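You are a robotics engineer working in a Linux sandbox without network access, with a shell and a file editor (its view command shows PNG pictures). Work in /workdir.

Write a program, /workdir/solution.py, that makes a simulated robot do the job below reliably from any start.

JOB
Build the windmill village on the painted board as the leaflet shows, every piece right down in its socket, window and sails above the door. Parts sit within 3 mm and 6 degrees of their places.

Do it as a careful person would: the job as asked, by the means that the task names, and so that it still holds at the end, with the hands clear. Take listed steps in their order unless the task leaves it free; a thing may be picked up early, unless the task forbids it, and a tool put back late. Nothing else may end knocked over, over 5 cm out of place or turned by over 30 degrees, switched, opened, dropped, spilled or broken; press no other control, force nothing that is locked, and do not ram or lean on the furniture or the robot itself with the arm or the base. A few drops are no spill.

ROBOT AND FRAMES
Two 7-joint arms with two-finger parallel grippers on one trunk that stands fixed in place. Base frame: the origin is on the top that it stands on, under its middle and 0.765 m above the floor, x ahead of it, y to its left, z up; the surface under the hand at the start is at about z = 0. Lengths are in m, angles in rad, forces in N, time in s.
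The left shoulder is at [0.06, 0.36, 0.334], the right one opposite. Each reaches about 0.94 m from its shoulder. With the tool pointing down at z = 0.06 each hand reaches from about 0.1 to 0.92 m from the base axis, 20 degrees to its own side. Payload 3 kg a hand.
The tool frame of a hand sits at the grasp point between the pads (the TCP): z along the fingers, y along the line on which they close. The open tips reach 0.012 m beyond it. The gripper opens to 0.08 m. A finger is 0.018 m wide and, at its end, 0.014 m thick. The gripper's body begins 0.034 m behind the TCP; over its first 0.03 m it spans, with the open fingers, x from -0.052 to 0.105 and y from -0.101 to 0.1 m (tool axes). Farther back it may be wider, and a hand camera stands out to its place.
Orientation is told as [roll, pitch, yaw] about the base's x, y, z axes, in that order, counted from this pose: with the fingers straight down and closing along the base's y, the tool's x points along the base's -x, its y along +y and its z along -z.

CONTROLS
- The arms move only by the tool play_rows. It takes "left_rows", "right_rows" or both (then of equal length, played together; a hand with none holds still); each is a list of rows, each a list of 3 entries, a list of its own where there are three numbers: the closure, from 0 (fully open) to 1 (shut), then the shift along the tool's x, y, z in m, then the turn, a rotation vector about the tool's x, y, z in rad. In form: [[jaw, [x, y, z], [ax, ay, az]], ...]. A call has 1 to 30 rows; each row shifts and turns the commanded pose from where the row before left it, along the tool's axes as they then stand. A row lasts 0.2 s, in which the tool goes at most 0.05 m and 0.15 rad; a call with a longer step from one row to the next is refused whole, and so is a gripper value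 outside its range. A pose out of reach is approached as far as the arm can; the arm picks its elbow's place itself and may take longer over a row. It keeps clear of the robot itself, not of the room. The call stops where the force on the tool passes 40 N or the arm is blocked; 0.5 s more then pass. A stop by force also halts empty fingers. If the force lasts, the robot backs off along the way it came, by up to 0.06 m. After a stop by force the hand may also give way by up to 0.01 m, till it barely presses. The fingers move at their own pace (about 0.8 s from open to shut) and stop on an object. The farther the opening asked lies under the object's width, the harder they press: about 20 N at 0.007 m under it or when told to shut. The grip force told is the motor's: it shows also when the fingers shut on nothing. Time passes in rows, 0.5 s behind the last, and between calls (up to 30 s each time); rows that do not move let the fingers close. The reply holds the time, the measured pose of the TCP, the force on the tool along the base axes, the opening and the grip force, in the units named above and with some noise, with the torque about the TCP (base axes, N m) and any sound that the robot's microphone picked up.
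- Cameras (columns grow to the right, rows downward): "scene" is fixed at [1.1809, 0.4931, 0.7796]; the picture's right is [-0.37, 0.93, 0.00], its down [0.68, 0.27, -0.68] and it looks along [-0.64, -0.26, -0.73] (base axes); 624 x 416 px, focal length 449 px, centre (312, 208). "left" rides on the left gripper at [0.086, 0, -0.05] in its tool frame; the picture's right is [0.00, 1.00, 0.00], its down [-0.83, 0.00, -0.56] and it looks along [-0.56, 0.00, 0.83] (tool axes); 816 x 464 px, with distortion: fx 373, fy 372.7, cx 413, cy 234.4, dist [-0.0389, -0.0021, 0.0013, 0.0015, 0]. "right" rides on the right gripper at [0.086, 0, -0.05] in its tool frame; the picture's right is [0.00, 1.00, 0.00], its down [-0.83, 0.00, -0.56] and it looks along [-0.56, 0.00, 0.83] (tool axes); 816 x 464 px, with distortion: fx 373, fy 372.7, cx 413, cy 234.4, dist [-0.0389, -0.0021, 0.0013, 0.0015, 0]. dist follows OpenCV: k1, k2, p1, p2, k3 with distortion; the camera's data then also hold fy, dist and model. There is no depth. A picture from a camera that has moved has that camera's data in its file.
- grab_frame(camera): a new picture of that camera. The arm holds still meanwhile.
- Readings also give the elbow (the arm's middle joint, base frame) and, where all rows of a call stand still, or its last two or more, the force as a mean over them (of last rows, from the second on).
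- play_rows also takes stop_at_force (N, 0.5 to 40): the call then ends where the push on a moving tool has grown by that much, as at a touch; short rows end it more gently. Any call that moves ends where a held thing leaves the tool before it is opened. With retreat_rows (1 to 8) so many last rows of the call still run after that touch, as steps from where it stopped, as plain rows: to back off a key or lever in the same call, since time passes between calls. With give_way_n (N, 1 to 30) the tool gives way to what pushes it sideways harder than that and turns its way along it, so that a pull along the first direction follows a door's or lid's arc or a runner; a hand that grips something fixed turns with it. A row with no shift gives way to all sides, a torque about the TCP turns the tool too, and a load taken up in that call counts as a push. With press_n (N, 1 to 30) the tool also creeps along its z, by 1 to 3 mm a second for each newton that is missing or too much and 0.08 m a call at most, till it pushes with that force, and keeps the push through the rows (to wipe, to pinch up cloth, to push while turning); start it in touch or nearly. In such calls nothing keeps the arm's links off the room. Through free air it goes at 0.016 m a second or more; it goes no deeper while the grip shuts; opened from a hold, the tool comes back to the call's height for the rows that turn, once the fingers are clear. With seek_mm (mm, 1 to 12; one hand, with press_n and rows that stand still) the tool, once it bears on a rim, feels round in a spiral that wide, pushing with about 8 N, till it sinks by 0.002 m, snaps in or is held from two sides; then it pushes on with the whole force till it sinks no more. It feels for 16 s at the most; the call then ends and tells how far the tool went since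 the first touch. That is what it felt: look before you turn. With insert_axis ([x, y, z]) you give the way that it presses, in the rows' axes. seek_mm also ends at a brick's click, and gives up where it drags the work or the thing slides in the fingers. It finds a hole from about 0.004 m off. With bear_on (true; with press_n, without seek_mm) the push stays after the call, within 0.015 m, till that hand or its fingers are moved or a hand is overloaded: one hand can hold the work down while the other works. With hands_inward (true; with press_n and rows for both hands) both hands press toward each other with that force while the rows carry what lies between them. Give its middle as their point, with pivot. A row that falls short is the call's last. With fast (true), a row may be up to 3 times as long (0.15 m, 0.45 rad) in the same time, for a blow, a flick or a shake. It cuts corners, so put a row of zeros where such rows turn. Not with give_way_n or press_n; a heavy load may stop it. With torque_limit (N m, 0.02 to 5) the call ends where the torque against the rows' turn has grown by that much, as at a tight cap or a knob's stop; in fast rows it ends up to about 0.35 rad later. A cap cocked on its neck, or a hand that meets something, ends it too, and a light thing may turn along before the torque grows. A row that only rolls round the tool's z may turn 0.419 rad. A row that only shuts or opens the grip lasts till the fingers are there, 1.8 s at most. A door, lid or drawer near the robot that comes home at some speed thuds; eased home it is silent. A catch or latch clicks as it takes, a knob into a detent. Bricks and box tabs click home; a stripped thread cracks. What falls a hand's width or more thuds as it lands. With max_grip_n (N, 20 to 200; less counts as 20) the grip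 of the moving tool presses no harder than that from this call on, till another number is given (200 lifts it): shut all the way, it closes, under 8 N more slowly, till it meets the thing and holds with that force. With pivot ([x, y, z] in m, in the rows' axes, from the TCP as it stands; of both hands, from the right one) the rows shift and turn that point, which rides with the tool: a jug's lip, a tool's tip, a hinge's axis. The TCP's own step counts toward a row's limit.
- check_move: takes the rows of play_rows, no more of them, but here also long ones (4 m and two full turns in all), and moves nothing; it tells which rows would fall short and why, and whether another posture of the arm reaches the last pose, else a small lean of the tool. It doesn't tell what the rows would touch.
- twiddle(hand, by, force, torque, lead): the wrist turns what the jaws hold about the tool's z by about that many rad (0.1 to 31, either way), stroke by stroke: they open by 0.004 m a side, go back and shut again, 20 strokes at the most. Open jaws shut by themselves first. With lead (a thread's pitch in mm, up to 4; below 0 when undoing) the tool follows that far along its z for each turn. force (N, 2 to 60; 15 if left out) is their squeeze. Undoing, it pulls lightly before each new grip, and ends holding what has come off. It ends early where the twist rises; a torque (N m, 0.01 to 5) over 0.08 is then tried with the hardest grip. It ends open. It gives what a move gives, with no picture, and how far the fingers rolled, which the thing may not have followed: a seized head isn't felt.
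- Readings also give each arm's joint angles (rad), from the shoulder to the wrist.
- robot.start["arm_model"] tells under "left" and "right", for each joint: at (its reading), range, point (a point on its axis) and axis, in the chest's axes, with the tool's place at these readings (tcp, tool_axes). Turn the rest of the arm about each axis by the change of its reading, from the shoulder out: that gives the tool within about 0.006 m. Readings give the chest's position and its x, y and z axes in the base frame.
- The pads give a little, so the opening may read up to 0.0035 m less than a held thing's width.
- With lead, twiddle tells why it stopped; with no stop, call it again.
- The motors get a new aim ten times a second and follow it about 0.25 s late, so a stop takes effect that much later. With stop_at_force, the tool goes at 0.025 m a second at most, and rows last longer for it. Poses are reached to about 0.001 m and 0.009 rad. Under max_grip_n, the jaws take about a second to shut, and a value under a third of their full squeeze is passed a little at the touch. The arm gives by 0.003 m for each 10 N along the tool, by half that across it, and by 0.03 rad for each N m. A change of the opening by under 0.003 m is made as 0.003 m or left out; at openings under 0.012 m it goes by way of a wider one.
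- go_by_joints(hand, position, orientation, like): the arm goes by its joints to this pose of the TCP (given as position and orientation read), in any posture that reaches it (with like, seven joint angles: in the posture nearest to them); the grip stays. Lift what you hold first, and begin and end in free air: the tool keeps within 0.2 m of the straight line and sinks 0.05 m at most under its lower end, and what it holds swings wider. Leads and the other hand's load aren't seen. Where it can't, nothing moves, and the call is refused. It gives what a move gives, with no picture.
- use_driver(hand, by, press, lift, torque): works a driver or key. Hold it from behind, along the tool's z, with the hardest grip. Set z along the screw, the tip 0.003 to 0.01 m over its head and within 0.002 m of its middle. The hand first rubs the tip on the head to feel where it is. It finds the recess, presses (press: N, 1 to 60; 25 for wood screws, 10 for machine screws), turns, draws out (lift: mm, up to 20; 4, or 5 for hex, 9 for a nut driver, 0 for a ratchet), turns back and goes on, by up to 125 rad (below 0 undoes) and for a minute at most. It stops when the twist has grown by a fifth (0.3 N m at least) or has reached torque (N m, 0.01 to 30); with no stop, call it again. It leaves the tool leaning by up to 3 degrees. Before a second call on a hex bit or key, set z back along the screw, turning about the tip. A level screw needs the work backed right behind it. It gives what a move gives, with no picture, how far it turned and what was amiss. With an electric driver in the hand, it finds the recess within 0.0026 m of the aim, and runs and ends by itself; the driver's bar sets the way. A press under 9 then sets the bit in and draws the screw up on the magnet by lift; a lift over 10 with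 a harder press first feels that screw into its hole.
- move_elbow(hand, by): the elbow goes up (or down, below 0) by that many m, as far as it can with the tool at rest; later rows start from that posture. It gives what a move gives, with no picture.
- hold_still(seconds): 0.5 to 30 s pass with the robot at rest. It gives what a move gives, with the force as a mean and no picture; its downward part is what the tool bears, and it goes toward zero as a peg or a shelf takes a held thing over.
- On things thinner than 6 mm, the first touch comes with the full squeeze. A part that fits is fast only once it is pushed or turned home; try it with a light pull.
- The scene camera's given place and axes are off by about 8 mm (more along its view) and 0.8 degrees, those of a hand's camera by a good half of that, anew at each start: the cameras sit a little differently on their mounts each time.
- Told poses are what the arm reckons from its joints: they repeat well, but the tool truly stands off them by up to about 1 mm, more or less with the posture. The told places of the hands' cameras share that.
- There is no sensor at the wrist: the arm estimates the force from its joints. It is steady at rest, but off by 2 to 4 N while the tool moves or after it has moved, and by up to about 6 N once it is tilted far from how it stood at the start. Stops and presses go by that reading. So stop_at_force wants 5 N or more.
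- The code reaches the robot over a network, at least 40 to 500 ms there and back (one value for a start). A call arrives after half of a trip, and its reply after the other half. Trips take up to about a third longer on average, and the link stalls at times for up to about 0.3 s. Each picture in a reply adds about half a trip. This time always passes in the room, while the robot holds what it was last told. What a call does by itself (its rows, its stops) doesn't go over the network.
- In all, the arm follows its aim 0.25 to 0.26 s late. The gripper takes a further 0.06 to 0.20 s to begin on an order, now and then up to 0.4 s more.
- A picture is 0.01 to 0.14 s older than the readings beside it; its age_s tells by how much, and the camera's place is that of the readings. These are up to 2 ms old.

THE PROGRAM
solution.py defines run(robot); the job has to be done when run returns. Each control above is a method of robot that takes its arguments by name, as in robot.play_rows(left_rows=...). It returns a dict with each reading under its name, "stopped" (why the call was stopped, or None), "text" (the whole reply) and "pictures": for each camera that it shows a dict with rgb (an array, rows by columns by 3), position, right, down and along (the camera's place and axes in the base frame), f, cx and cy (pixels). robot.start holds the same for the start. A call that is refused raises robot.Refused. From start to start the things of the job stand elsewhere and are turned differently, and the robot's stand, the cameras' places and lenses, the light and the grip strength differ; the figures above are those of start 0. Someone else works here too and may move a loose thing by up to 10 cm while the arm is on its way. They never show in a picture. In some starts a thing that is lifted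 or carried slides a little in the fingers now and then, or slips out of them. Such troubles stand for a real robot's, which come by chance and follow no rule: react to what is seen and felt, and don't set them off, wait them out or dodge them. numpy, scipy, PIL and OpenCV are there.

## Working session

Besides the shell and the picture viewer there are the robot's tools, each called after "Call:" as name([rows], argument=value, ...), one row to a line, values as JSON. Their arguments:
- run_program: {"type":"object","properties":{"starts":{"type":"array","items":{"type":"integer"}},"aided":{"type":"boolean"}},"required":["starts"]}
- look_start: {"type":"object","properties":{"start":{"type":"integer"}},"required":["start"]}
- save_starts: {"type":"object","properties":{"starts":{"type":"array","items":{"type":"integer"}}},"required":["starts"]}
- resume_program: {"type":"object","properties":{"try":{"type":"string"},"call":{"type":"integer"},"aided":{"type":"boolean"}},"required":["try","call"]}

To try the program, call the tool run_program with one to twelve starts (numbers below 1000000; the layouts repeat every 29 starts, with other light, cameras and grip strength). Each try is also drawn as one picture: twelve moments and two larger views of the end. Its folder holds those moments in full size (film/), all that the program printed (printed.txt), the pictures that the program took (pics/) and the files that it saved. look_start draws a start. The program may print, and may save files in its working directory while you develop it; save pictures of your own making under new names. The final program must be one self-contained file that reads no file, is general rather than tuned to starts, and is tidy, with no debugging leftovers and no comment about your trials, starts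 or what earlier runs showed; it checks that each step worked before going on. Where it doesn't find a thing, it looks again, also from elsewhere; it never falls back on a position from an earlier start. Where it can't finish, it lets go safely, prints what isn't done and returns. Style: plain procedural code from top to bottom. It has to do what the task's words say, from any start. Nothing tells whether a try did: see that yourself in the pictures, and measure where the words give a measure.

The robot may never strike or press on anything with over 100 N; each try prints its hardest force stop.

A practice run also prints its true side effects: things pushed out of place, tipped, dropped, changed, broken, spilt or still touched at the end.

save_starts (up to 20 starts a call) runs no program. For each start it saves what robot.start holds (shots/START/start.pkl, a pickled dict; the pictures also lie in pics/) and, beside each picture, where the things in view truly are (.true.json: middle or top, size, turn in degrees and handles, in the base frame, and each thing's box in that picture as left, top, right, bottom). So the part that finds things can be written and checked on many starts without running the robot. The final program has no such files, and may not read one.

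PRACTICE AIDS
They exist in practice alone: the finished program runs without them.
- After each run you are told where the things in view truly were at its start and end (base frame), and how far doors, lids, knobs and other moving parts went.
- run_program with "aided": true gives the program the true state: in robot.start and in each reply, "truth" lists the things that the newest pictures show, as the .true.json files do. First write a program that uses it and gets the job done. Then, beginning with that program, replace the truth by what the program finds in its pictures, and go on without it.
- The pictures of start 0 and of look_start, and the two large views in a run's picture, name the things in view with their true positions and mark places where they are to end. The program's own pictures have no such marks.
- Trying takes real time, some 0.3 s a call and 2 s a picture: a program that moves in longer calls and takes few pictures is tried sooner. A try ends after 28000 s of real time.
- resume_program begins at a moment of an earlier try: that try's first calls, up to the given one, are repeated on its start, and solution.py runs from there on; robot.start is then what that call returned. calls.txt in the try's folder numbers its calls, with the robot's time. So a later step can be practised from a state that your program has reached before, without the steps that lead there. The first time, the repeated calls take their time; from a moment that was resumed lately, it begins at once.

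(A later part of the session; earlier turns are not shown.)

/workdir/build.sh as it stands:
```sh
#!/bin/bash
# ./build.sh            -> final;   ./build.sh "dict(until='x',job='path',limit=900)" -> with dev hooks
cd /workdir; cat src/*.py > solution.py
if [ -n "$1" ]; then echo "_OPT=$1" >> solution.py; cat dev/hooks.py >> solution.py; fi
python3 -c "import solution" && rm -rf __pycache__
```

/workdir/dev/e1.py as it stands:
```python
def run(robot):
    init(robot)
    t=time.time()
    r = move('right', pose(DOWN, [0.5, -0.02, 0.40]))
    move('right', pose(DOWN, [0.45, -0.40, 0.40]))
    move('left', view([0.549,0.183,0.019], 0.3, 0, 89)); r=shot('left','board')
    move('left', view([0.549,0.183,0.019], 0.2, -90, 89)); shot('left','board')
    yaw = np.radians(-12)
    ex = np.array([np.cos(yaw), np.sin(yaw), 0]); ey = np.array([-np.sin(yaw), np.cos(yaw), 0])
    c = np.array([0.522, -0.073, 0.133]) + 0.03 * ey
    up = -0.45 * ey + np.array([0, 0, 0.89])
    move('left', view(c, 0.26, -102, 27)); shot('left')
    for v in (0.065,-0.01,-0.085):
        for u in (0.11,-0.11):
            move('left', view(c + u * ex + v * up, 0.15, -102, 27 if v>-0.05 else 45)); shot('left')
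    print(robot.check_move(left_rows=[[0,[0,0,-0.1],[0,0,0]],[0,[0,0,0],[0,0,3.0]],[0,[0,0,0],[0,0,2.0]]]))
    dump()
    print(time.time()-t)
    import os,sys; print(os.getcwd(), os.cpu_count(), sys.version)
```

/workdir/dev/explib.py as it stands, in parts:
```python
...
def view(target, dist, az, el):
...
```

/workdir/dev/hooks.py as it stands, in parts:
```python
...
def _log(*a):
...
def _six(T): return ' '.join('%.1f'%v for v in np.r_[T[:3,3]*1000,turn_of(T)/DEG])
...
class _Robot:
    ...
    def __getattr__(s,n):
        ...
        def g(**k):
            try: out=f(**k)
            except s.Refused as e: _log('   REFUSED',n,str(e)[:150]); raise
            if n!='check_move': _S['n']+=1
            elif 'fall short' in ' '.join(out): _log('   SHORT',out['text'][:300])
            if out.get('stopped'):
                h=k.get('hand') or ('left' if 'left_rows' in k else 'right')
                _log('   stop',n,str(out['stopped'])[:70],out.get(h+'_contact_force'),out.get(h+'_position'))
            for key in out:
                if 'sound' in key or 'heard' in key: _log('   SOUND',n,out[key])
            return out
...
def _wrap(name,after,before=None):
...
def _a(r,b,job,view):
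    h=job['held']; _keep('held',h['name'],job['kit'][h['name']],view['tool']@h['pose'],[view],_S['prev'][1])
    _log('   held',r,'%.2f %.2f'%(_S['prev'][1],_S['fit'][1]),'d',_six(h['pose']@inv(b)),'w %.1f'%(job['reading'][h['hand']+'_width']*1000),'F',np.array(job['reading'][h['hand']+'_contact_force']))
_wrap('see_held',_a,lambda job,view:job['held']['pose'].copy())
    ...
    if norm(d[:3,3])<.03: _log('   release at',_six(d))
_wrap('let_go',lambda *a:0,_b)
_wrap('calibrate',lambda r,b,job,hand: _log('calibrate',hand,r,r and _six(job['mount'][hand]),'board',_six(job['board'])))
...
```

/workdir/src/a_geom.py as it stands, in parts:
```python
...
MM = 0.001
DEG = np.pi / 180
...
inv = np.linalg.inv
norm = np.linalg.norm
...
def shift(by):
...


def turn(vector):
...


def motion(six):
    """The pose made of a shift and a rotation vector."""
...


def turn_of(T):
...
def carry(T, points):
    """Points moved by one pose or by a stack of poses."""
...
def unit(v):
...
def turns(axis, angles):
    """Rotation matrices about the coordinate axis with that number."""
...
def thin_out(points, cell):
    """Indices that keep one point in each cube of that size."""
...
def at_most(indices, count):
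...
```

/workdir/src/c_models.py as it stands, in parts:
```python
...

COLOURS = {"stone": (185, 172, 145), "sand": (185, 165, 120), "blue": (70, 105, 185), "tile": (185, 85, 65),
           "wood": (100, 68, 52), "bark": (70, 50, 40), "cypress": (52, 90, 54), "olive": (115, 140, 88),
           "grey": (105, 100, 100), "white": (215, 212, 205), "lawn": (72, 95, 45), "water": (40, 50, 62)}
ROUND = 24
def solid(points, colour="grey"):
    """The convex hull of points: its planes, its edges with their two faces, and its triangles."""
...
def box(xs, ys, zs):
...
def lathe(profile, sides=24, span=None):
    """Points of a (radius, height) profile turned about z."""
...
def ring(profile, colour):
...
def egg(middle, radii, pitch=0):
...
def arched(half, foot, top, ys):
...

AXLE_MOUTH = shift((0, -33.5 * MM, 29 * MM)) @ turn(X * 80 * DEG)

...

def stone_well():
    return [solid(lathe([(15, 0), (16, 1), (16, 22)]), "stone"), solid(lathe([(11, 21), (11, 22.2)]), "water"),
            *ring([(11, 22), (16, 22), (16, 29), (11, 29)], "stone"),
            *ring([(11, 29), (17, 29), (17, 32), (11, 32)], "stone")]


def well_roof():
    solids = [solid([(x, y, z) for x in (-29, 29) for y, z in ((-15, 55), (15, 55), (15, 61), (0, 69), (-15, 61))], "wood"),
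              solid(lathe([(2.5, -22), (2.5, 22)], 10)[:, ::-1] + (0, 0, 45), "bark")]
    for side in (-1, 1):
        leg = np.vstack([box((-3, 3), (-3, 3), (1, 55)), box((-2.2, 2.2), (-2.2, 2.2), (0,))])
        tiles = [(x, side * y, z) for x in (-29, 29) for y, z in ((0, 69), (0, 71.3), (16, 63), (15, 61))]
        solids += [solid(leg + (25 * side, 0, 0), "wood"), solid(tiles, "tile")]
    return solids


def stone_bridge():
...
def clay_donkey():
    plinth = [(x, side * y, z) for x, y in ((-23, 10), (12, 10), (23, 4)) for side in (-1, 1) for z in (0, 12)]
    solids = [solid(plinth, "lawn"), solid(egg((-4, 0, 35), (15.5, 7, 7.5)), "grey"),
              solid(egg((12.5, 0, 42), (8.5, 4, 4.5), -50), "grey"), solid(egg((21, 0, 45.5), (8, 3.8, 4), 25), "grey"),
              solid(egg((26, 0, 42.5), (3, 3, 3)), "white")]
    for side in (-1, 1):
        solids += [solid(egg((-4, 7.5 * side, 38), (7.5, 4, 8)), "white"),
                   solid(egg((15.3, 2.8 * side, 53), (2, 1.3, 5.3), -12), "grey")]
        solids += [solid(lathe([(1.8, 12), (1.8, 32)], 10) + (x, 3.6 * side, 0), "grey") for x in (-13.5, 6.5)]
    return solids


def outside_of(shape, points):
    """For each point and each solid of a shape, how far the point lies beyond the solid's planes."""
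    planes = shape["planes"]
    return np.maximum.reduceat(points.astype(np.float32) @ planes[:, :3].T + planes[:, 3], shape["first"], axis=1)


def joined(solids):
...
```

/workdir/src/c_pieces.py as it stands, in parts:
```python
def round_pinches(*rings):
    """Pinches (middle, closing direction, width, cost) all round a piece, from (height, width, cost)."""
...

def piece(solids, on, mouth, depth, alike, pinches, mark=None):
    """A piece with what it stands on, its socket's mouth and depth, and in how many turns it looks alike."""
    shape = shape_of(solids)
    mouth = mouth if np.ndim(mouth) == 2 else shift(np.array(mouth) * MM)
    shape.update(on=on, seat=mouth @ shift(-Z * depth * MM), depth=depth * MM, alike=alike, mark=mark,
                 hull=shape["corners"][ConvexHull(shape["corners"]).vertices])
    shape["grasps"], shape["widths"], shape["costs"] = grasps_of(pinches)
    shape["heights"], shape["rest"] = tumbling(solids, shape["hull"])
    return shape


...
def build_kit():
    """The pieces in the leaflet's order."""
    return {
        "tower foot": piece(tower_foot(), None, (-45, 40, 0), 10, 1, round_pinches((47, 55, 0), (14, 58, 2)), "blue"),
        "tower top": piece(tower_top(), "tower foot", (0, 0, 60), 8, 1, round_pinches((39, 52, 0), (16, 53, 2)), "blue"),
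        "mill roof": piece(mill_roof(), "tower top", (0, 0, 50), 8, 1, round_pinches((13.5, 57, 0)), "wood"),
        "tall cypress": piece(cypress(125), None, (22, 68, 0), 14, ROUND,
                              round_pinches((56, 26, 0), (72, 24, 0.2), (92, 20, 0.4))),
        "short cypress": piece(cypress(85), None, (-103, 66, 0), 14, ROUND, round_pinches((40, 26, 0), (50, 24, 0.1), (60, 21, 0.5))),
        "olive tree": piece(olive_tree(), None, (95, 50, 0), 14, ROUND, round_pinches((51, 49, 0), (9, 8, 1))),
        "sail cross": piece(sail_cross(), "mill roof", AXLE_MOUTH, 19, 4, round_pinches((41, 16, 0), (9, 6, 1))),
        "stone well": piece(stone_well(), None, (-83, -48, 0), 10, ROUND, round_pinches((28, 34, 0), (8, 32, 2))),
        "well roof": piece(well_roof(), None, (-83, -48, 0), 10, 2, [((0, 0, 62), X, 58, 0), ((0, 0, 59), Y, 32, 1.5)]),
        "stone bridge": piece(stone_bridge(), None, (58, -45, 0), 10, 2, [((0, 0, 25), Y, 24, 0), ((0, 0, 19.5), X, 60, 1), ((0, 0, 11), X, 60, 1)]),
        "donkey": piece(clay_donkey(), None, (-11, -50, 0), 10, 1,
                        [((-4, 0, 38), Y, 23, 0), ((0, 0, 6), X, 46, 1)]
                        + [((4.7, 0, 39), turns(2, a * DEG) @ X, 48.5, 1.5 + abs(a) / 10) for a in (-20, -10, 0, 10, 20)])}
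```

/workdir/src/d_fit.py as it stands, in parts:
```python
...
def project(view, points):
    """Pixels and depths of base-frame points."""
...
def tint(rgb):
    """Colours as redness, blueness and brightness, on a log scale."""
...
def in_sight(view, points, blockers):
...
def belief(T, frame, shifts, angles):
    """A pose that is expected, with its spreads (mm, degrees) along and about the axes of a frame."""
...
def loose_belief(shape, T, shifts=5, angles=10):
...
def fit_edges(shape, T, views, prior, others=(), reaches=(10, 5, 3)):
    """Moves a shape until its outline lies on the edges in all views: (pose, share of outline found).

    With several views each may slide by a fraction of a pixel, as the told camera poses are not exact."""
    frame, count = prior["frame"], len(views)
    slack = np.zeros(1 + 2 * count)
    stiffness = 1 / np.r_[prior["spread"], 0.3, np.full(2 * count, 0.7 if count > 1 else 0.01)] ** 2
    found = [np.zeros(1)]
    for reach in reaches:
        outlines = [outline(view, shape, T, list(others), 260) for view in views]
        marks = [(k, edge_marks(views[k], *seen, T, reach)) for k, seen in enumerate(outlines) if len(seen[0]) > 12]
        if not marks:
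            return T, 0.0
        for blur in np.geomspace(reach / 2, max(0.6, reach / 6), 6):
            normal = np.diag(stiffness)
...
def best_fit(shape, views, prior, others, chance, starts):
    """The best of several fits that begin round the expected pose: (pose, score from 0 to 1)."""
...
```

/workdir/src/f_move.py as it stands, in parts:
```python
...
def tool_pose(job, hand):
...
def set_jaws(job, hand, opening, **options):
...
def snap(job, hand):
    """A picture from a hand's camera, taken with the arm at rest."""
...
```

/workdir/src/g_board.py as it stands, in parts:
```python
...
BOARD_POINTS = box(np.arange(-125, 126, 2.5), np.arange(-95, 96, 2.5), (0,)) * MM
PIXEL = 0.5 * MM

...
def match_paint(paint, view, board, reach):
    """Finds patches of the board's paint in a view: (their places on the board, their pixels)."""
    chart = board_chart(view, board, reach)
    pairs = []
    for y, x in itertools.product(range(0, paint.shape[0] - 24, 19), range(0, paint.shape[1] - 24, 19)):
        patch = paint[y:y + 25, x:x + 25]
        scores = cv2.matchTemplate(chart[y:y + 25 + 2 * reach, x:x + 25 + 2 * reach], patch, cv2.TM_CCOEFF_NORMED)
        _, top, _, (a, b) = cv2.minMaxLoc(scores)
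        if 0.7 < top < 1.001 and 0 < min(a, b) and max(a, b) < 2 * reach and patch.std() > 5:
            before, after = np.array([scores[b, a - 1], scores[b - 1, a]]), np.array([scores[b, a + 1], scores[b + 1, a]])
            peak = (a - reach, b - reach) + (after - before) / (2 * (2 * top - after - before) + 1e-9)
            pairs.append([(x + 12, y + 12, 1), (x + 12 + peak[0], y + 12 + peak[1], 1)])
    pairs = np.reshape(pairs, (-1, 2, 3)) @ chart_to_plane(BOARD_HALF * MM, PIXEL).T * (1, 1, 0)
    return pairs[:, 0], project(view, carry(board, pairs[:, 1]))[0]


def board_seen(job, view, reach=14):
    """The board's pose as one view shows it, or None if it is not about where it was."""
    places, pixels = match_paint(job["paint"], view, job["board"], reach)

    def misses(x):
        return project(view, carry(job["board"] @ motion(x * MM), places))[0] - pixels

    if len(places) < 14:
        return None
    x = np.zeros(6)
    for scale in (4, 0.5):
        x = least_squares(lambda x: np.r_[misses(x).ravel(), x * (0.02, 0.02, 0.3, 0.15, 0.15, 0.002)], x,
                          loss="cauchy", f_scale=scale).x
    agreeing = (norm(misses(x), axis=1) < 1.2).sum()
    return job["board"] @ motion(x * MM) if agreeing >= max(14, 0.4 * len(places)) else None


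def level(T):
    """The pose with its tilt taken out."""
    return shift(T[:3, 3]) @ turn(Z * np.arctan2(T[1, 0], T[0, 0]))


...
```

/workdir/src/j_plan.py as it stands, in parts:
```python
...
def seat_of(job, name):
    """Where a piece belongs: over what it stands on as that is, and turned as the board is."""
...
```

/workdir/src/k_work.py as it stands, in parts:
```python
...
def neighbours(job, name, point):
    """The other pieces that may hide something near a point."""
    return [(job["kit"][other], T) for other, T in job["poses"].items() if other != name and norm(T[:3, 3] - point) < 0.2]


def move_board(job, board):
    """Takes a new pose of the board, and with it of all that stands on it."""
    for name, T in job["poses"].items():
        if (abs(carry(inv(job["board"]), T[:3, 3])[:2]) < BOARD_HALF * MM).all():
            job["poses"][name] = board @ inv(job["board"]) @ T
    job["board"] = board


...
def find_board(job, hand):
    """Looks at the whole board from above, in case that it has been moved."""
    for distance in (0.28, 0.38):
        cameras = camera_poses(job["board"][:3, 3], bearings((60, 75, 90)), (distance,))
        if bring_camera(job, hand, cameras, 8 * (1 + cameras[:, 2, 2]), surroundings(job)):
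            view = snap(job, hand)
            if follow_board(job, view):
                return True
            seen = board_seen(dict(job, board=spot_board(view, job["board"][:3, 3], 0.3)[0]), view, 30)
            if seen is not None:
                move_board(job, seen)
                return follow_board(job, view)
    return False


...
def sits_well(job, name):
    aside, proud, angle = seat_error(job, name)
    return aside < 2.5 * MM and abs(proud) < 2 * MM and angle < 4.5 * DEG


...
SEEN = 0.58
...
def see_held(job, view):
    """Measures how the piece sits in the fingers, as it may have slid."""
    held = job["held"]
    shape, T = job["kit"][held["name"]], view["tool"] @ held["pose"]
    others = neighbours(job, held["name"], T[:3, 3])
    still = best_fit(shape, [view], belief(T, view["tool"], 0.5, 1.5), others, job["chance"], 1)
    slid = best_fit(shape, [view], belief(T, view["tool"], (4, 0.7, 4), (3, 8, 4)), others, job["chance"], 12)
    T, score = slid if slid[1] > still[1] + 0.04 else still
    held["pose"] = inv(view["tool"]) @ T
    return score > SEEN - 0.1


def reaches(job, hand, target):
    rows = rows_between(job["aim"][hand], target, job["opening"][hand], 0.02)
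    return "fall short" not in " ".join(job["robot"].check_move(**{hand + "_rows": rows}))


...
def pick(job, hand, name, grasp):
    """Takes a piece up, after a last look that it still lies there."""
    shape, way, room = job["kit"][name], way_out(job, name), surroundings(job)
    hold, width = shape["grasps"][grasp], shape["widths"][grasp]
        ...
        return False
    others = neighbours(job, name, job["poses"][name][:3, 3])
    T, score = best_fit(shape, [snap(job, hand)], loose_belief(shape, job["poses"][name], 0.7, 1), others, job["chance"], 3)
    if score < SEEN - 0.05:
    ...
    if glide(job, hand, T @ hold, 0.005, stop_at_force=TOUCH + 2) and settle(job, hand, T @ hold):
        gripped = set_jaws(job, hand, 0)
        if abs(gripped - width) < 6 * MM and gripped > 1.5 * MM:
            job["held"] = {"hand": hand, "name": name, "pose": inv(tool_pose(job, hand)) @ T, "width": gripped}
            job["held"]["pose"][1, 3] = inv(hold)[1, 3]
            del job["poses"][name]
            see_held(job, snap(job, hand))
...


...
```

```bash
cd /workdir && python3 - <<'E'
def sub(p,a,b,new):
    s=open(p).read();i=s.index(a);j=s.index(b,i);open(p,'w').write(s[:i]+new+s[j:])
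def rep(p,a,b):
    s=open(p).read();assert a in s,(p,a);open(p,'w').write(s.replace(a,b))
open('dev/ed.py','w').write('''import os
os.chdir('/workdir/src')
def sub(p,a,b,new):
    s=open(p).read();i=s.index(a);j=s.index(b,i) if b else len(s);open(p,'w').write(s[:i]+new+s[j:])
def rep(p,a,b):
    s=open(p).read();assert a in s,(p,a);open(p,'w').write(s.replace(a,b))
''')
p='src/c_models.py'
sub(p,'COLOURS =','ROUND','''COLOURS = {"stone": (188, 175, 148), "sand": (185, 165, 120), "blue": (72, 112, 195), "tile": (185, 90, 70),
           "wood": (110, 78, 62), "bark": (78, 60, 52), "cypress": (60, 96, 64), "olive": (122, 150, 110),
           "grey": (98, 94, 97), "white": (210, 213, 215), "lawn": (76, 93, 50), "water": (40, 50, 62)}
''')
sub(p,'AXLE_MOUTH =','def stone_well','''AXLE_MOUTH = shift((0, -33.7 * MM, 29 * MM)) @ turn(X * 80 * DEG)


def tower_foot():
    return [solid(lathe([(28, 0), (29, 1), (29, 10), (27.4, 52)]), "stone"),
            *ring([(20.5, 52), (27.4, 52), (27.1, 60), (22.2, 60), (20.5, 58.4)], "stone"),
            solid(box((-8.9, 8.9), (-39, -26), (0, 14)), "stone"),
            solid(arched(9.4, 14, 43.5, (-29.1, -25)), "white"), solid(arched(7.6, 14, 41.5, (-29.5, -25)), "blue")]


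def tower_top():
    return [solid(lathe([(19, 0), (20, 1), (20, 8)]), "stone"), solid(lathe([(27.2, 8), (25.9, 42)]), "stone"),
            *ring([(20.5, 42), (25.9, 42), (25.6, 49.9), (22.2, 49.9), (20.5, 48.4)], "stone"),
            solid(arched(6.8, 17.2, 36.8, (-27.5, -23)), "white"), solid(arched(4.9, 19.3, 34.7, (-27.9, -23)), "blue")]


def mill_roof():
    block = carry(AXLE_MOUTH, box((-8.6, 8.6), (-8.7, 8.5), (-26, 0)) * MM) / MM
    hole = carry(AXLE_MOUTH, lathe([(3.5, -1), (3.5, 0.15)], 12) * MM) / MM
    return [solid(lathe([(19, 0), (20, 1), (20, 8)]), "bark"),
            solid(lathe([(28.5, 8), (28.5, 18.7), (1.2, 52)]), "tile"), solid(block, "wood"), solid(hole, "bark")]


def cypress(height):
    profile = zip((5.6, 10, 12.5, 13.3, 12.7, 11.2, 7.8, 4.8, 1.2), (0, 0.06, 0.15, 0.3, 0.48, 0.66, 0.83, 0.95, 1))
    return [solid(lathe([(3, 0), (4, 1), (4, 16)], 12), "bark"),
            solid(lathe([(r, 14.2 + share * (height - 14.2)) for r, share in profile], 16), "cypress")]


def olive_tree():
    crown = [(24.7 * np.sin(a), 50.8 + 16.6 * np.cos(a)) for a in np.linspace(0.15, np.pi - 0.15, 10)]
    return [solid(lathe([(3, 0), (4, 1), (4, 21)], 12), "bark"), solid(lathe([(4, 21), (8.5, 37)], 12), "bark"),
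            solid(lathe(crown, 20), "olive")]


def sail_cross():
    solids = [solid(lathe([(2.2, 0), (3, 1), (3, 21)], 12), "bark"),
              solid(lathe([(7, 19.5), (8, 20.5), (8, 43.3), (7, 44.3)], 16), "wood")]
    bars = [box((6, 74), (-1.5, 1.5), (29.2, 32.6)), box((20.4, 73.4), (19.6, 21), (29.9, 31.9))]
    bars += [box((x - 0.5, x + 0.5), (1.5, 19.6), (30.1, 31.7)) for x in np.linspace(20.9, 72.9, 7)]
    return solids + [solid(bar @ turns(2, a * DEG).T, "wood") for a in (45, 135, 225, 315) for bar in bars]


''')
rep(p,'(15, 61), (0, 69), (-15, 61))], "wood")','(15, 60.6), (0, 68.4), (-15, 60.6))], "wood")')
rep(p,'(2.5, -22), (2.5, 22)','(2.8, -22), (2.8, 22)')
rep(p,'((0, 69), (0, 71.3), (16, 63), (15, 61))','((0, 68.4), (0, 71.5), (16, 63.2), (15, 60.6))')
sub(p,'    plinth = [','def outside_of','''    plinth = [(x, side * y, z) for x, y in ((-23, 9.7), (12, 9.7), (23, 3.8)) for side in (-1, 1) for z in (0, 12)]
    solids = [solid(plinth, "lawn"), solid(egg((-3, 0, 34), (16.2, 7, 7.5)), "grey"),
              solid(egg((13.4, 0, 41.5), (8.5, 4, 4.5), -50), "grey"), solid(egg((21, 0, 45.3), (7.2, 3.8, 4), 25), "grey"),
              solid(egg((26.6, 0, 42.1), (3, 3, 3)), "white")]
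    for side in (-1, 1):
        solids += [solid(egg((-2.8, 7 * side, 37.1), (7.6, 4.6, 8)), "white"),
                   solid(egg((16.2, 3 * side, 53.3), (2, 1.3, 5.3), -12), "grey")]
        solids += [solid(lathe([(2, 12), (2, 32)], 10) + (x, 4 * side, 0), "grey") for x in (-12.5, 7.5)]
    return solids


''')
p='src/c_pieces.py'
sub(p,'    return {\n        "tower foot"','\n\n\n','''    return {
        "tower foot": piece(tower_foot(), (-45, 40, 0), 1, round_pinches((47, 55, 0), (14, 58, 2)), mark="blue"),
        "tower top": piece(tower_top(), (0, 0, 60), 1, round_pinches((39, 53, 0), (16, 54, 2)), "tower foot", 8, "blue"),
        "mill roof": piece(mill_roof(), (0, 0, 50), 1, round_pinches((13.5, 57, 0)), "tower top", 8, "wood"),
        "tall cypress": piece(cypress(125), (22, 68, 0), ROUND, round_pinches((52, 26, 0), (72, 25, 0.2), (92, 21, 0.5))),
        "short cypress": piece(cypress(85), (-103, 66, 0), ROUND, round_pinches((40, 26, 0), (50, 25, 0.1), (60, 23, 0.5))),
        "olive tree": piece(olive_tree(), (95, 50, 0), ROUND, round_pinches((51, 49, 0), (9, 8, 1))),
        "sail cross": piece(sail_cross(), AXLE_MOUTH, 4, round_pinches((41, 16, 0), (9, 6, 1)), "mill roof", 19),
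        "stone well": piece(stone_well(), (-83, -48, 0), ROUND, round_pinches((28, 34, 0), (8, 32, 2))),
        "well roof": piece(well_roof(), (-83, -48, 0), 2, [((0, 0, 62), X, 58, 0), ((0, 0, 59), Y, 31, 1.5)]),
        "stone bridge": piece(stone_bridge(), (58, -45, 0), 2,
                              [((0, 0, 25), Y, 24, 0), ((0, 0, 19), X, 60, 1), ((0, 0, 11), X, 60, 1)]),
        "donkey": piece(clay_donkey(), (-11, -50, 0), 1, [((-2.8, 0, 37), Y, 23, 0), ((0, 0, 6), X, 46, 1)]
                        + [((5, 0, 38), turns(2, a * DEG) @ X, 49, 1.5 + abs(a) / 10) for a in (-20, -10, 0, 10, 20)])}''')
rep(p,'def piece(solids, on, mouth, depth, alike, pinches, mark=None):','def piece(solids, mouth, alike, pinches, on=None, depth=8.7, mark=None):')
rep(p,'''    shape["grasps"],''','''    shape["ragged"] = any(body["colour"] in (COLOURS["cypress"], COLOURS["olive"]) for body in solids)
    shape["grasps"],''')
p='src/d_fit.py'
rep(p,'np.r_[prior["spread"], 0.3,','np.r_[prior["spread"], 1.5 if shape["ragged"] else 0.3,')
s=open(p).read()+'''def find_patch(image, patch, corner, reach):
    """How far from its expected corner (column, row) an image shows a patch, or None."""
    low = np.maximum(0, np.subtract(corner, reach))
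    high = np.add(corner, reach + len(patch))
    scores = cv2.matchTemplate(image[low[1]:high[1], low[0]:high[0]], patch, cv2.TM_CCOEFF_NORMED)
    _, top, _, (a, b) = cv2.minMaxLoc(scores)
    if not (0.7 < top < 1.001 and 0 < a < scores.shape[1] - 1 and 0 < b < scores.shape[0] - 1):
        return None
    before, after = np.array([scores[b, a - 1], scores[b - 1, a]]), np.array([scores[b, a + 1], scores[b + 1, a]])
    return low + (a, b) - corner + (after - before) / (2 * (2 * top - after - before) + 1e-9)


def fit_points(view, prior, places, pixels):
    """The pose that brings places on a thing to these pixels, or None if too few of them agree."""
    def moved(x):
        return prior["frame"] @ motion(x * prior["spread"]) @ inv(prior["frame"]) @ prior["pose"]

    def misses(x):
        return project(view, carry(moved(x), places))[0] - pixels

    if len(places) < 14:
        return None
    x = np.zeros(6)
    for scale in (8, 2, 0.5):
        x = least_squares(lambda x: np.r_[misses(x).ravel(), 0.3 * x], x, loss="cauchy", f_scale=scale).x
    return moved(x) if (norm(misses(x), axis=1) < 1.2).sum() >= max(14, 0.4 * len(places)) else None


def follow_skin(shape, T, before, view, prior):
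    """The pose in a view of a piece that an earlier view shows at pose T, by the pattern on its skin; or None."""
    points, normals = carry(T, shape["points"]), shape["normals"] @ T[:3, :3].T
    chosen = np.flatnonzero((unit(before["pose"][:3, 3] - points) * normals).sum(1) > 0.1)
    chosen = chosen[in_sight(before, points[chosen], [(shape, T)])]
    pixels = project(before, points[chosen])[0]
    cells = np.rint(pixels).astype(int)
    region = np.zeros(before["image"].shape[:2], np.uint8)
    region[cells[:, 1], cells[:, 0]] = 1
    region = cv2.erode(cv2.dilate(region, np.ones((11, 11))), np.ones((27, 27)), borderValue=0)
    inner = np.flatnonzero(region[cells[:, 1], cells[:, 0]])
    old, new = (cv2.GaussianBlur(grey, (0, 0), 0.8) - cv2.GaussianBlur(grey, (0, 0), 3)
                for grey in (tint(each["image"])[..., 2] for each in (before, view)))
    pairs = []
    for k in at_most(inner[thin_out(np.c_[pixels, np.zeros(len(pixels))][inner], 7)], 200):
        column, row = cells[k] - 7
        found = find_patch(new, old[row:row + 15, column:column + 15], (column, row), 35)
        if found is not None:
            pairs.append(np.r_[shape["points"][chosen[k]], pixels[k] + found])
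    return fit_points(view, prior, *np.hsplit(np.reshape(pairs, (-1, 5)), [3]))


'''
open(p,'w').write(s)
p='src/g_board.py'
sub(p,'        scores = cv2.matchTemplate(chart[y:y + 25','    pairs = np.reshape','''        found = find_patch(chart, patch, (x + reach, y + reach), reach) if patch.std() > 5 else None
        if found is not None:
            pairs.append([(x + 12, y + 12, 1), (x + 12 + found[0], y + 12 + found[1], 1)])
''')
sub(p,'    places, pixels = match_paint(job','def level','''    prior = belief(job["board"], job["board"], (15, 15, 1), (0.15, 0.15, 8))
    return fit_points(view, prior, *match_paint(job["paint"], view, job["board"], reach))


''')
rep(p,'PIXEL = 0.5','BOARD_BULK = joined([solid(box((-125, 125), (-95, 95), (-18, -0.5)))])\nPIXEL = 0.5')
p='src/k_work.py'
sub(p,'    """The other pieces that may hide','def move_board','''    """The board and the other pieces that may hide something near a point."""
    return [(BOARD_BULK, job["board"])] + [(job["kit"][other], T) for other, T in job["poses"].items()
                                           if other != name and norm(T[:3, 3] - point) < 0.2]


''')
sub(p,'    others = neighbours(job, held["name"]','def reaches','''    sliding = belief(T, view["tool"], (4, 0.7, 4), (3, 8, 4))
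    followed = follow_skin(shape, *held["first seen"], view, sliding) if shape["ragged"] else None
    if followed is not None:
        held["pose"] = inv(view["tool"]) @ followed
        return True
    others = neighbours(job, held["name"], T[:3, 3])
    still = best_fit(shape, [view], belief(T, view["tool"], 0.5, 1.5), others, job["chance"], 1)
    slid = best_fit(shape, [view], sliding, others, job["chance"], 12)
    T, score = slid if slid[1] > still[1] + 0.04 else still
    held["pose"] = inv(view["tool"]) @ T
    return score > SEEN - 0.1


''')
rep(p,'''        gripped = set_jaws(job, hand, 0)
''','''        view = snap(job, hand)
        T = fit_edges(shape, T, [view], loose_belief(shape, T, 0.5, 0.2), others, (5, 3))[0]
        gripped = set_jaws(job, hand, 0)
''')
rep(p,'''"width": gripped}
            job["held"]["pose"][1, 3] = inv(hold)[1, 3]
''','''"width": gripped,
                           "first seen": (T, view)}
''')
rep(p,'loose_belief(shape, job["poses"][name], 0.7, 1)','loose_belief(shape, job["poses"][name], 0.7, 0.3)')
rep(p,'4.5 * DEG','3.5 * DEG')
p='dev/hooks.py'
rep(p,'''    _log('   held',r,'%.2f %.2f'%(_S['prev'][1],_S['fit'][1]),'d',_six(h['pose']@inv(b)),'w %.1f'%(job['reading'][h['hand']+'_width']*1000),'F',np.array(job['reading'][h['hand']+'_contact_force']))''',
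'''    d=h['pose']@inv(b)
    if not r or norm(d[:3,3])>_OPT.get('quiet',1)*.001 or norm(turn_of(d))>_OPT.get('quiet',1)*1.2*DEG:
        _log('   held',r,'%.2f %.2f'%(_S['prev'][1],_S['fit'][1]) if _S['fit'][2][0] is view else 'skin','d',_six(d),'w %.1f'%(job['reading'][h['hand']+'_width']*1000))''')
rep(p,'''                _log('   stop',n,str(out['stopped'])[:70],out.get(h+'_contact_force'),out.get(h+'_position'))''','''                j=_S['job'];hd=j and j['held']
                d=inv(seat_of(j,hd['name']))@tool_pose({'reading':out},h)@hd['pose'] if hd else None
                _log('   touch' if 'changed by as' in out['stopped'] else '   STOP '+n+' '+out['stopped'][:120],d[:3,3]*1000 if hd and norm(d[:3,3])<.04 else np.array(out[h+'_position'])*1000)''')
rep(p,"_wrap('let_go',lambda *a:0,_b)","""    if _OPT.get('press') and norm(d[:3,3])<.03:
        job['reading']=job['robot'].play_rows(**{h['hand']+'_rows':[[1,[0,0,0],[0,0,0]]]*10},press_n=18,insert_axis=(-way@job['aim'][h['hand']][:3,:3]).tolist())
        _log('   pressed',job['reading']['text'][-200:].replace(chr(10),' ') if 'click' in job['reading']['text'] else '');see_held(job,snap(job,h['hand']))
        _log('   after press',_six(inv(seat_of(job,h['name']))@tool_pose(job,h['hand'])@h['pose']))
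_wrap('let_go',lambda *a:0,_b)""")
E
./build.sh "dict(job='/workdir/runs/009_start0/job305.pkl',limit=300,quiet=.5)"
```

```text
(no output)
```

Call:
resume_program(try="009_start0", call=305)

```text
start 0: the program ran to its end; ended at 1246 s after 702 calls; force stops 0; side effects: mill sails is still touched; picture: runs/011_start0/film.png
truly, at the start (base frame, m): painted village board middle [0.549, 0.183, 0.01], turned 180.0 degrees; mill tower foot middle [0.751, 0.413, 0.038], turned -145.0 degrees; mill tower top middle [0.858, 0.391, 0.033], turned 109.0 degrees; well roof middle [0.849, 0.201, 0.028], turned -55.0 degrees; mill roof middle [0.757, 0.299, 0.034], turned -5.0 degrees; sail cross middle [0.262, 0.318, 0.03], turned -16.0 degrees; tall cypress middle [0.35, 0.208, 0.071], turned 179.0 degrees; stone well middle [0.632, 0.34, 0.016], turned 175.0 degrees; stone bridge middle [0.205, 0.47, 0.02], turned 46.0 degrees; little olive tree middle [0.365, 0.124, 0.034], turned 153.0 degrees; clay donkey middle [0.34, 0.437, 0.037], turned 164.0 degrees; short cypress middle [0.861, 0.3, 0.02], turned -61.0 degrees; windmill leaflet middle [0.522, -0.073, 0.133], turned 168.0 degrees; flower bunch middle [0.926, -0.019, 0.254], turned 90.0 degrees; village piece tray middle [0.282, 0.319, 0.014], turned 179.0 degrees; village piece tray middle [0.818, 0.316, 0.012], turned 180.0 degrees
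truly, at the end (base frame, m): painted village board middle [0.549, 0.183, 0.01], turned -180.0 degrees; mill tower foot middle [0.594, 0.147, 0.04], turned -179.0 degrees; mill tower top middle [0.595, 0.142, 0.087], turned -179.0 degrees; well roof middle [0.849, 0.202, 0.028], turned -55.0 degrees; mill roof middle [0.595, 0.144, 0.13], turned 179.0 degrees; sail cross middle [0.595, 0.176, 0.133], turned -74.0 degrees; tall cypress middle [0.527, 0.115, 0.073], turned 33.0 degrees; stone well middle [0.632, 0.34, 0.016], turned 175.0 degrees; stone bridge middle [0.205, 0.47, 0.02], turned 46.0 degrees; little olive tree middle [0.454, 0.133, 0.044], turned -111.0 degrees; clay donkey middle [0.34, 0.437, 0.037], turned 164.0 degrees; short cypress middle [0.652, 0.117, 0.053], turned -60.0 degrees; windmill leaflet middle [0.522, -0.073, 0.133], turned 168.0 degrees; village piece tray middle [0.818, 0.316, 0.012], turned 180.0 degrees; village piece tray middle [0.282, 0.319, 0.014], turned 179.0 degrees; flower jug middle [0.946, -0.001, 0.101], turned 40.0 degrees
```

```bash
cd /workdir && head -c 6000 runs/011_start0/log.txt
```

```text
 146 c305 == tall cypress
 154 c312  look l tall cypress True 0.82 2 mid [349.5 208.4  70.6] tilt 0  
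 155 c312   plan l tall cypress w 21 at [ 0.  0. 92.] tilts 15 15
 195 c348    touch [-0.6  0.3 -0.8]
 198 c350    release at -0.5 -0.3 -0.8 0.1 0.1 120.3
 209 c360  look l tall cypress True 0.82 2 mid [526.8 116.2  72.6] tilt 0  err 0.4 -0.1 0.1
 209 c360 == short cypress
 217 c367  look l short cypress True 0.85 2 mid [859.5 301.3  19.6] tilt 95  
 218 c367   plan l rest [544.6 404.7] t98 w 26 at [ 5.7 -1.5 40.8] tilts 13 15
 237 c386    held True skin d 0.4 0.1 0.3 0.5 -0.2 0.5 w 25.5
 248 c396  look l short cypress True 0.84 2 mid [508.3 384.   12.4] tilt 95  
 249 c396   plan l rest [508.9 344.4] t98 w 26 at [ 5.7 -1.5 39.2] tilts 2 0
 262 c411    held True skin d 0.5 -0.0 -0.8 -0.1 -0.0 0.1 w 25.2
 272 c416    held True skin d 0.6 0.2 -0.8 0.2 1.0 -0.6 w 25.2
 283 c426  look l short cypress True 0.83 2 mid [509.4 386.3  12.4] tilt 95  
 283 c426   plan l rest [528.7 418.4] t98 w 26 at [ 8.1 -2.2 38.9] tilts 3 0
 304 c447    held True skin d 0.1 -0.3 -0.2 0.6 -0.1 0.2 w 25.2
 314 c457  look l short cypress True 0.84 2 mid [509.  382.5  12.3] tilt 96  
 315 c457   plan l rest [548.6 384.1] t98 w 26 at [ 5.7 -1.5 39.2] tilts 2 0
 330 c475    held True 0.75 0.77 d 0.2 0.1 -0.0 -0.7 -0.4 -0.1 w 25.5
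 340 c485  look l short cypress True 0.84 2 mid [506.7 384.3  12.4] tilt 96  
 341 c485   plan l rest [542.6 403.5] t98 w 26 at [ 5.6 -1.5 38.4] tilts 10 8
 366 c512  look l short cypress True 0.82 2 mid [506.9 383.4  12.2] tilt 96  
 367 c512   plan l rest [528.7 349.7] t98 w 26 at [ 8.1 -2.2 38.9] tilts 3 0
 380 c527    held True skin d -0.1 -0.6 -0.0 -1.9 -0.1 0.0 w 25.2
 398 c541  look l short cypress True 0.86 2 mid [507.9 386.   12.2] tilt 95  
 399 c541   plan l short cypress w 26 at [ 7.1 -1.9 44.3] tilts 35 60
 411 c554    held True skin d -0.3 -0.0 0.4 0.5 -0.0 -0.1 w 25.2
 421 c559    held True 0.85 0.85 d -0.3 0.2 -0.5 0.1 -0.4 -0.1 w 25.2
 437 c569    touch [-0.1 -0.3 -0. ]
 439 c571    release at -0.2 -0.5 0.0 -0.5 0.1 -134.3
 455 c581  look l short cypress True 0.84 2 mid [652.3 117.9  52.7] tilt 0  err 0.4 0.3 0.4
 455 c581 == olive tree
 618 c716 recognise 9 scans; missing []
 638 c722  look l olive tree True 0.79 2 mid [365.  125.1  33.8] tilt 0  
 638 c722   plan l olive tree w 49 at [ 0.  0. 51.] tilts 0 0
 676 c754    touch [-0.5  0.2 -0.2]
 679 c756    release at -0.9 0.1 -0.1 0.0 -0.0 -60.1
 693 c767  look l olive tree True 0.76 2 mid [453.8 133.4  43.9] tilt 1  err 0.6 -0.0 0.7
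 693 c767 == sail cross
 703 c774  look l sail cross True 0.80 2 mid [261.8 318.7  29.4] tilt 0  
 703 c774   plan l sail cross w 16 at [ 2.3  0.6 42.8] tilts 53 32
 704 c775    REFUSED go_by_joints it found no way there; nothing moved
 706 c776    REFUSED go_by_joints it found no way there; nothing moved
 707 c777    REFUSED go_by_joints it found no way there; nothing moved
 707 c777   TRAVEL FAILED
 707 c777   PICK FAILED fit 0.80
 713 c783  look l sail cross True 0.81 2 mid [261.8 318.7  29.3] tilt 0  
 714 c783   plan l sail cross w 16 at [ 0.   5.2 47.7] tilts 38 44
 729 c799    held True 0.66 0.66 d -0.1 0.1 -0.1 0.1 -0.1 -0.8 w 14.4
 741 c804    held True 0.64 0.63 d -0.3 -0.5 -0.3 -0.9 -0.2 -0.7 w 14.4
 775 c832    release at -0.3 0.5 -4.1 0.1 -0.3 0.7
 784 c840  look l sail cross True 0.74 2 mid [595.3 177.6 132.3] tilt 83  err 0.9 -4.0 3.2
 785 c840   plan l sail cross w 16 at [-1.3  5.  44. ] tilts 26 25
 800 c856    held True 0.51 0.52 d 0.2 0.0 0.2 -0.4 -1.0 -0.7 w 15.2
 828 c871    held True 0.49 0.52 d 0.2 -0.1 -0.2 0.4 -0.0 1.0 w 15.2
 828 c871    release at 0.4 0.6 -5.4 0.0 -1.0 -1.3
 841 c881  look l sail cross True 0.70 2 mid [595.4 176.7 131.9] tilt 83  err 0.5 -5.2 1.9
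 841 c881   plan l sail cross w 16 at [-1.3  5.  44. ] tilts 27 25
 857 c894    held True 0.51 0.51 d 0.2 0.1 -0.0 -1.0 -1.1 -1.0 w 15.2
 868 c903    held True 0.51 0.51 d -0.1 0.2 0.2 0.6 -0.4 1.0 w 15.2
 872 c907    held True 0.51 0.49 d -0.2 -0.0 -0.2 0.2 -0.0 0.6 w 15.2
 885 c910    release at -0.2 0.6 -5.4 -0.1 0.0 -0.0
 897 c920  look l sail cross True 0.64 2 mid [595.2 176.4 131.6] tilt 83  err 0.3 -5.7 6.2
 897 c920   plan l sail cross w 16 at [-1.3  5.  44. ] tilts 30 25
 912 c933    held True 0.52 0.53 d 0.4 -0.4 0.0 -0.7 -0.5 0.1 w 15.2
 920 c938    held True 0.50 0.52 d -0.3 0.2 -0.2 0.3 -0.2 0.5 w 15.2
 955 c958    held True 0.52 0.53 d 0.1 -0.1 0.1 0.3 -0.2 0.6 w 15.2
 955 c958    release at -0.6 0.4 -4.7 -0.0 -0.4 -1.0
 966 c966  look l sail cross True 0.75 2 mid [594.3 177.3 132.3] tilt 83  err 1.1 -4.6 5.3
 966 c966   plan l sail cross w 16 at [-1.3  5.  44. ] tilts 30 25
 979 c980    held True 0.52 0.53 d 0.1 -0.1 0.0 0.1 -0.6 0.2 w 15.2
 988 c985    held True 0.51 0.52 d 0.1 -0.1 -0.1 0.4 -0.3 0.9 w 15.2
1005 c990 TIME LIMIT
1005 c990 end
```

```bash
cd /workdir && wc -l src/*.py dev/hooks.py && cat build.sh && ls runs
```

```text
    84 src/a_geom.py
    79 src/b_kin.py
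   174 src/c_models.py
    67 src/c_pieces.py
   226 src/d_fit.py
   174 src/e_room.py
   155 src/f_move.py
   178 src/g_board.py
   108 src/h_stereo.py
   222 src/i_find.py
   199 src/j_plan.py
   315 src/k_work.py
   112 dev/hooks.py
  2093 total
#!/bin/bash
# ./build.sh            -> final;   ./build.sh "dict(until='x',job='path',limit=900)" -> with dev hooks
cd /workdir; cat src/*.py > solution.py
if [ -n "$1" ]; then echo "_OPT=$1" >> solution.py; cat dev/hooks.py >> solution.py; fi
python3 -c "import solution" && rm -rf __pycache__
002_start1
004_start0
005_start0
006_start6
007_start9
008_start17
008_start7
009_start0
010_start0
011_start0
```

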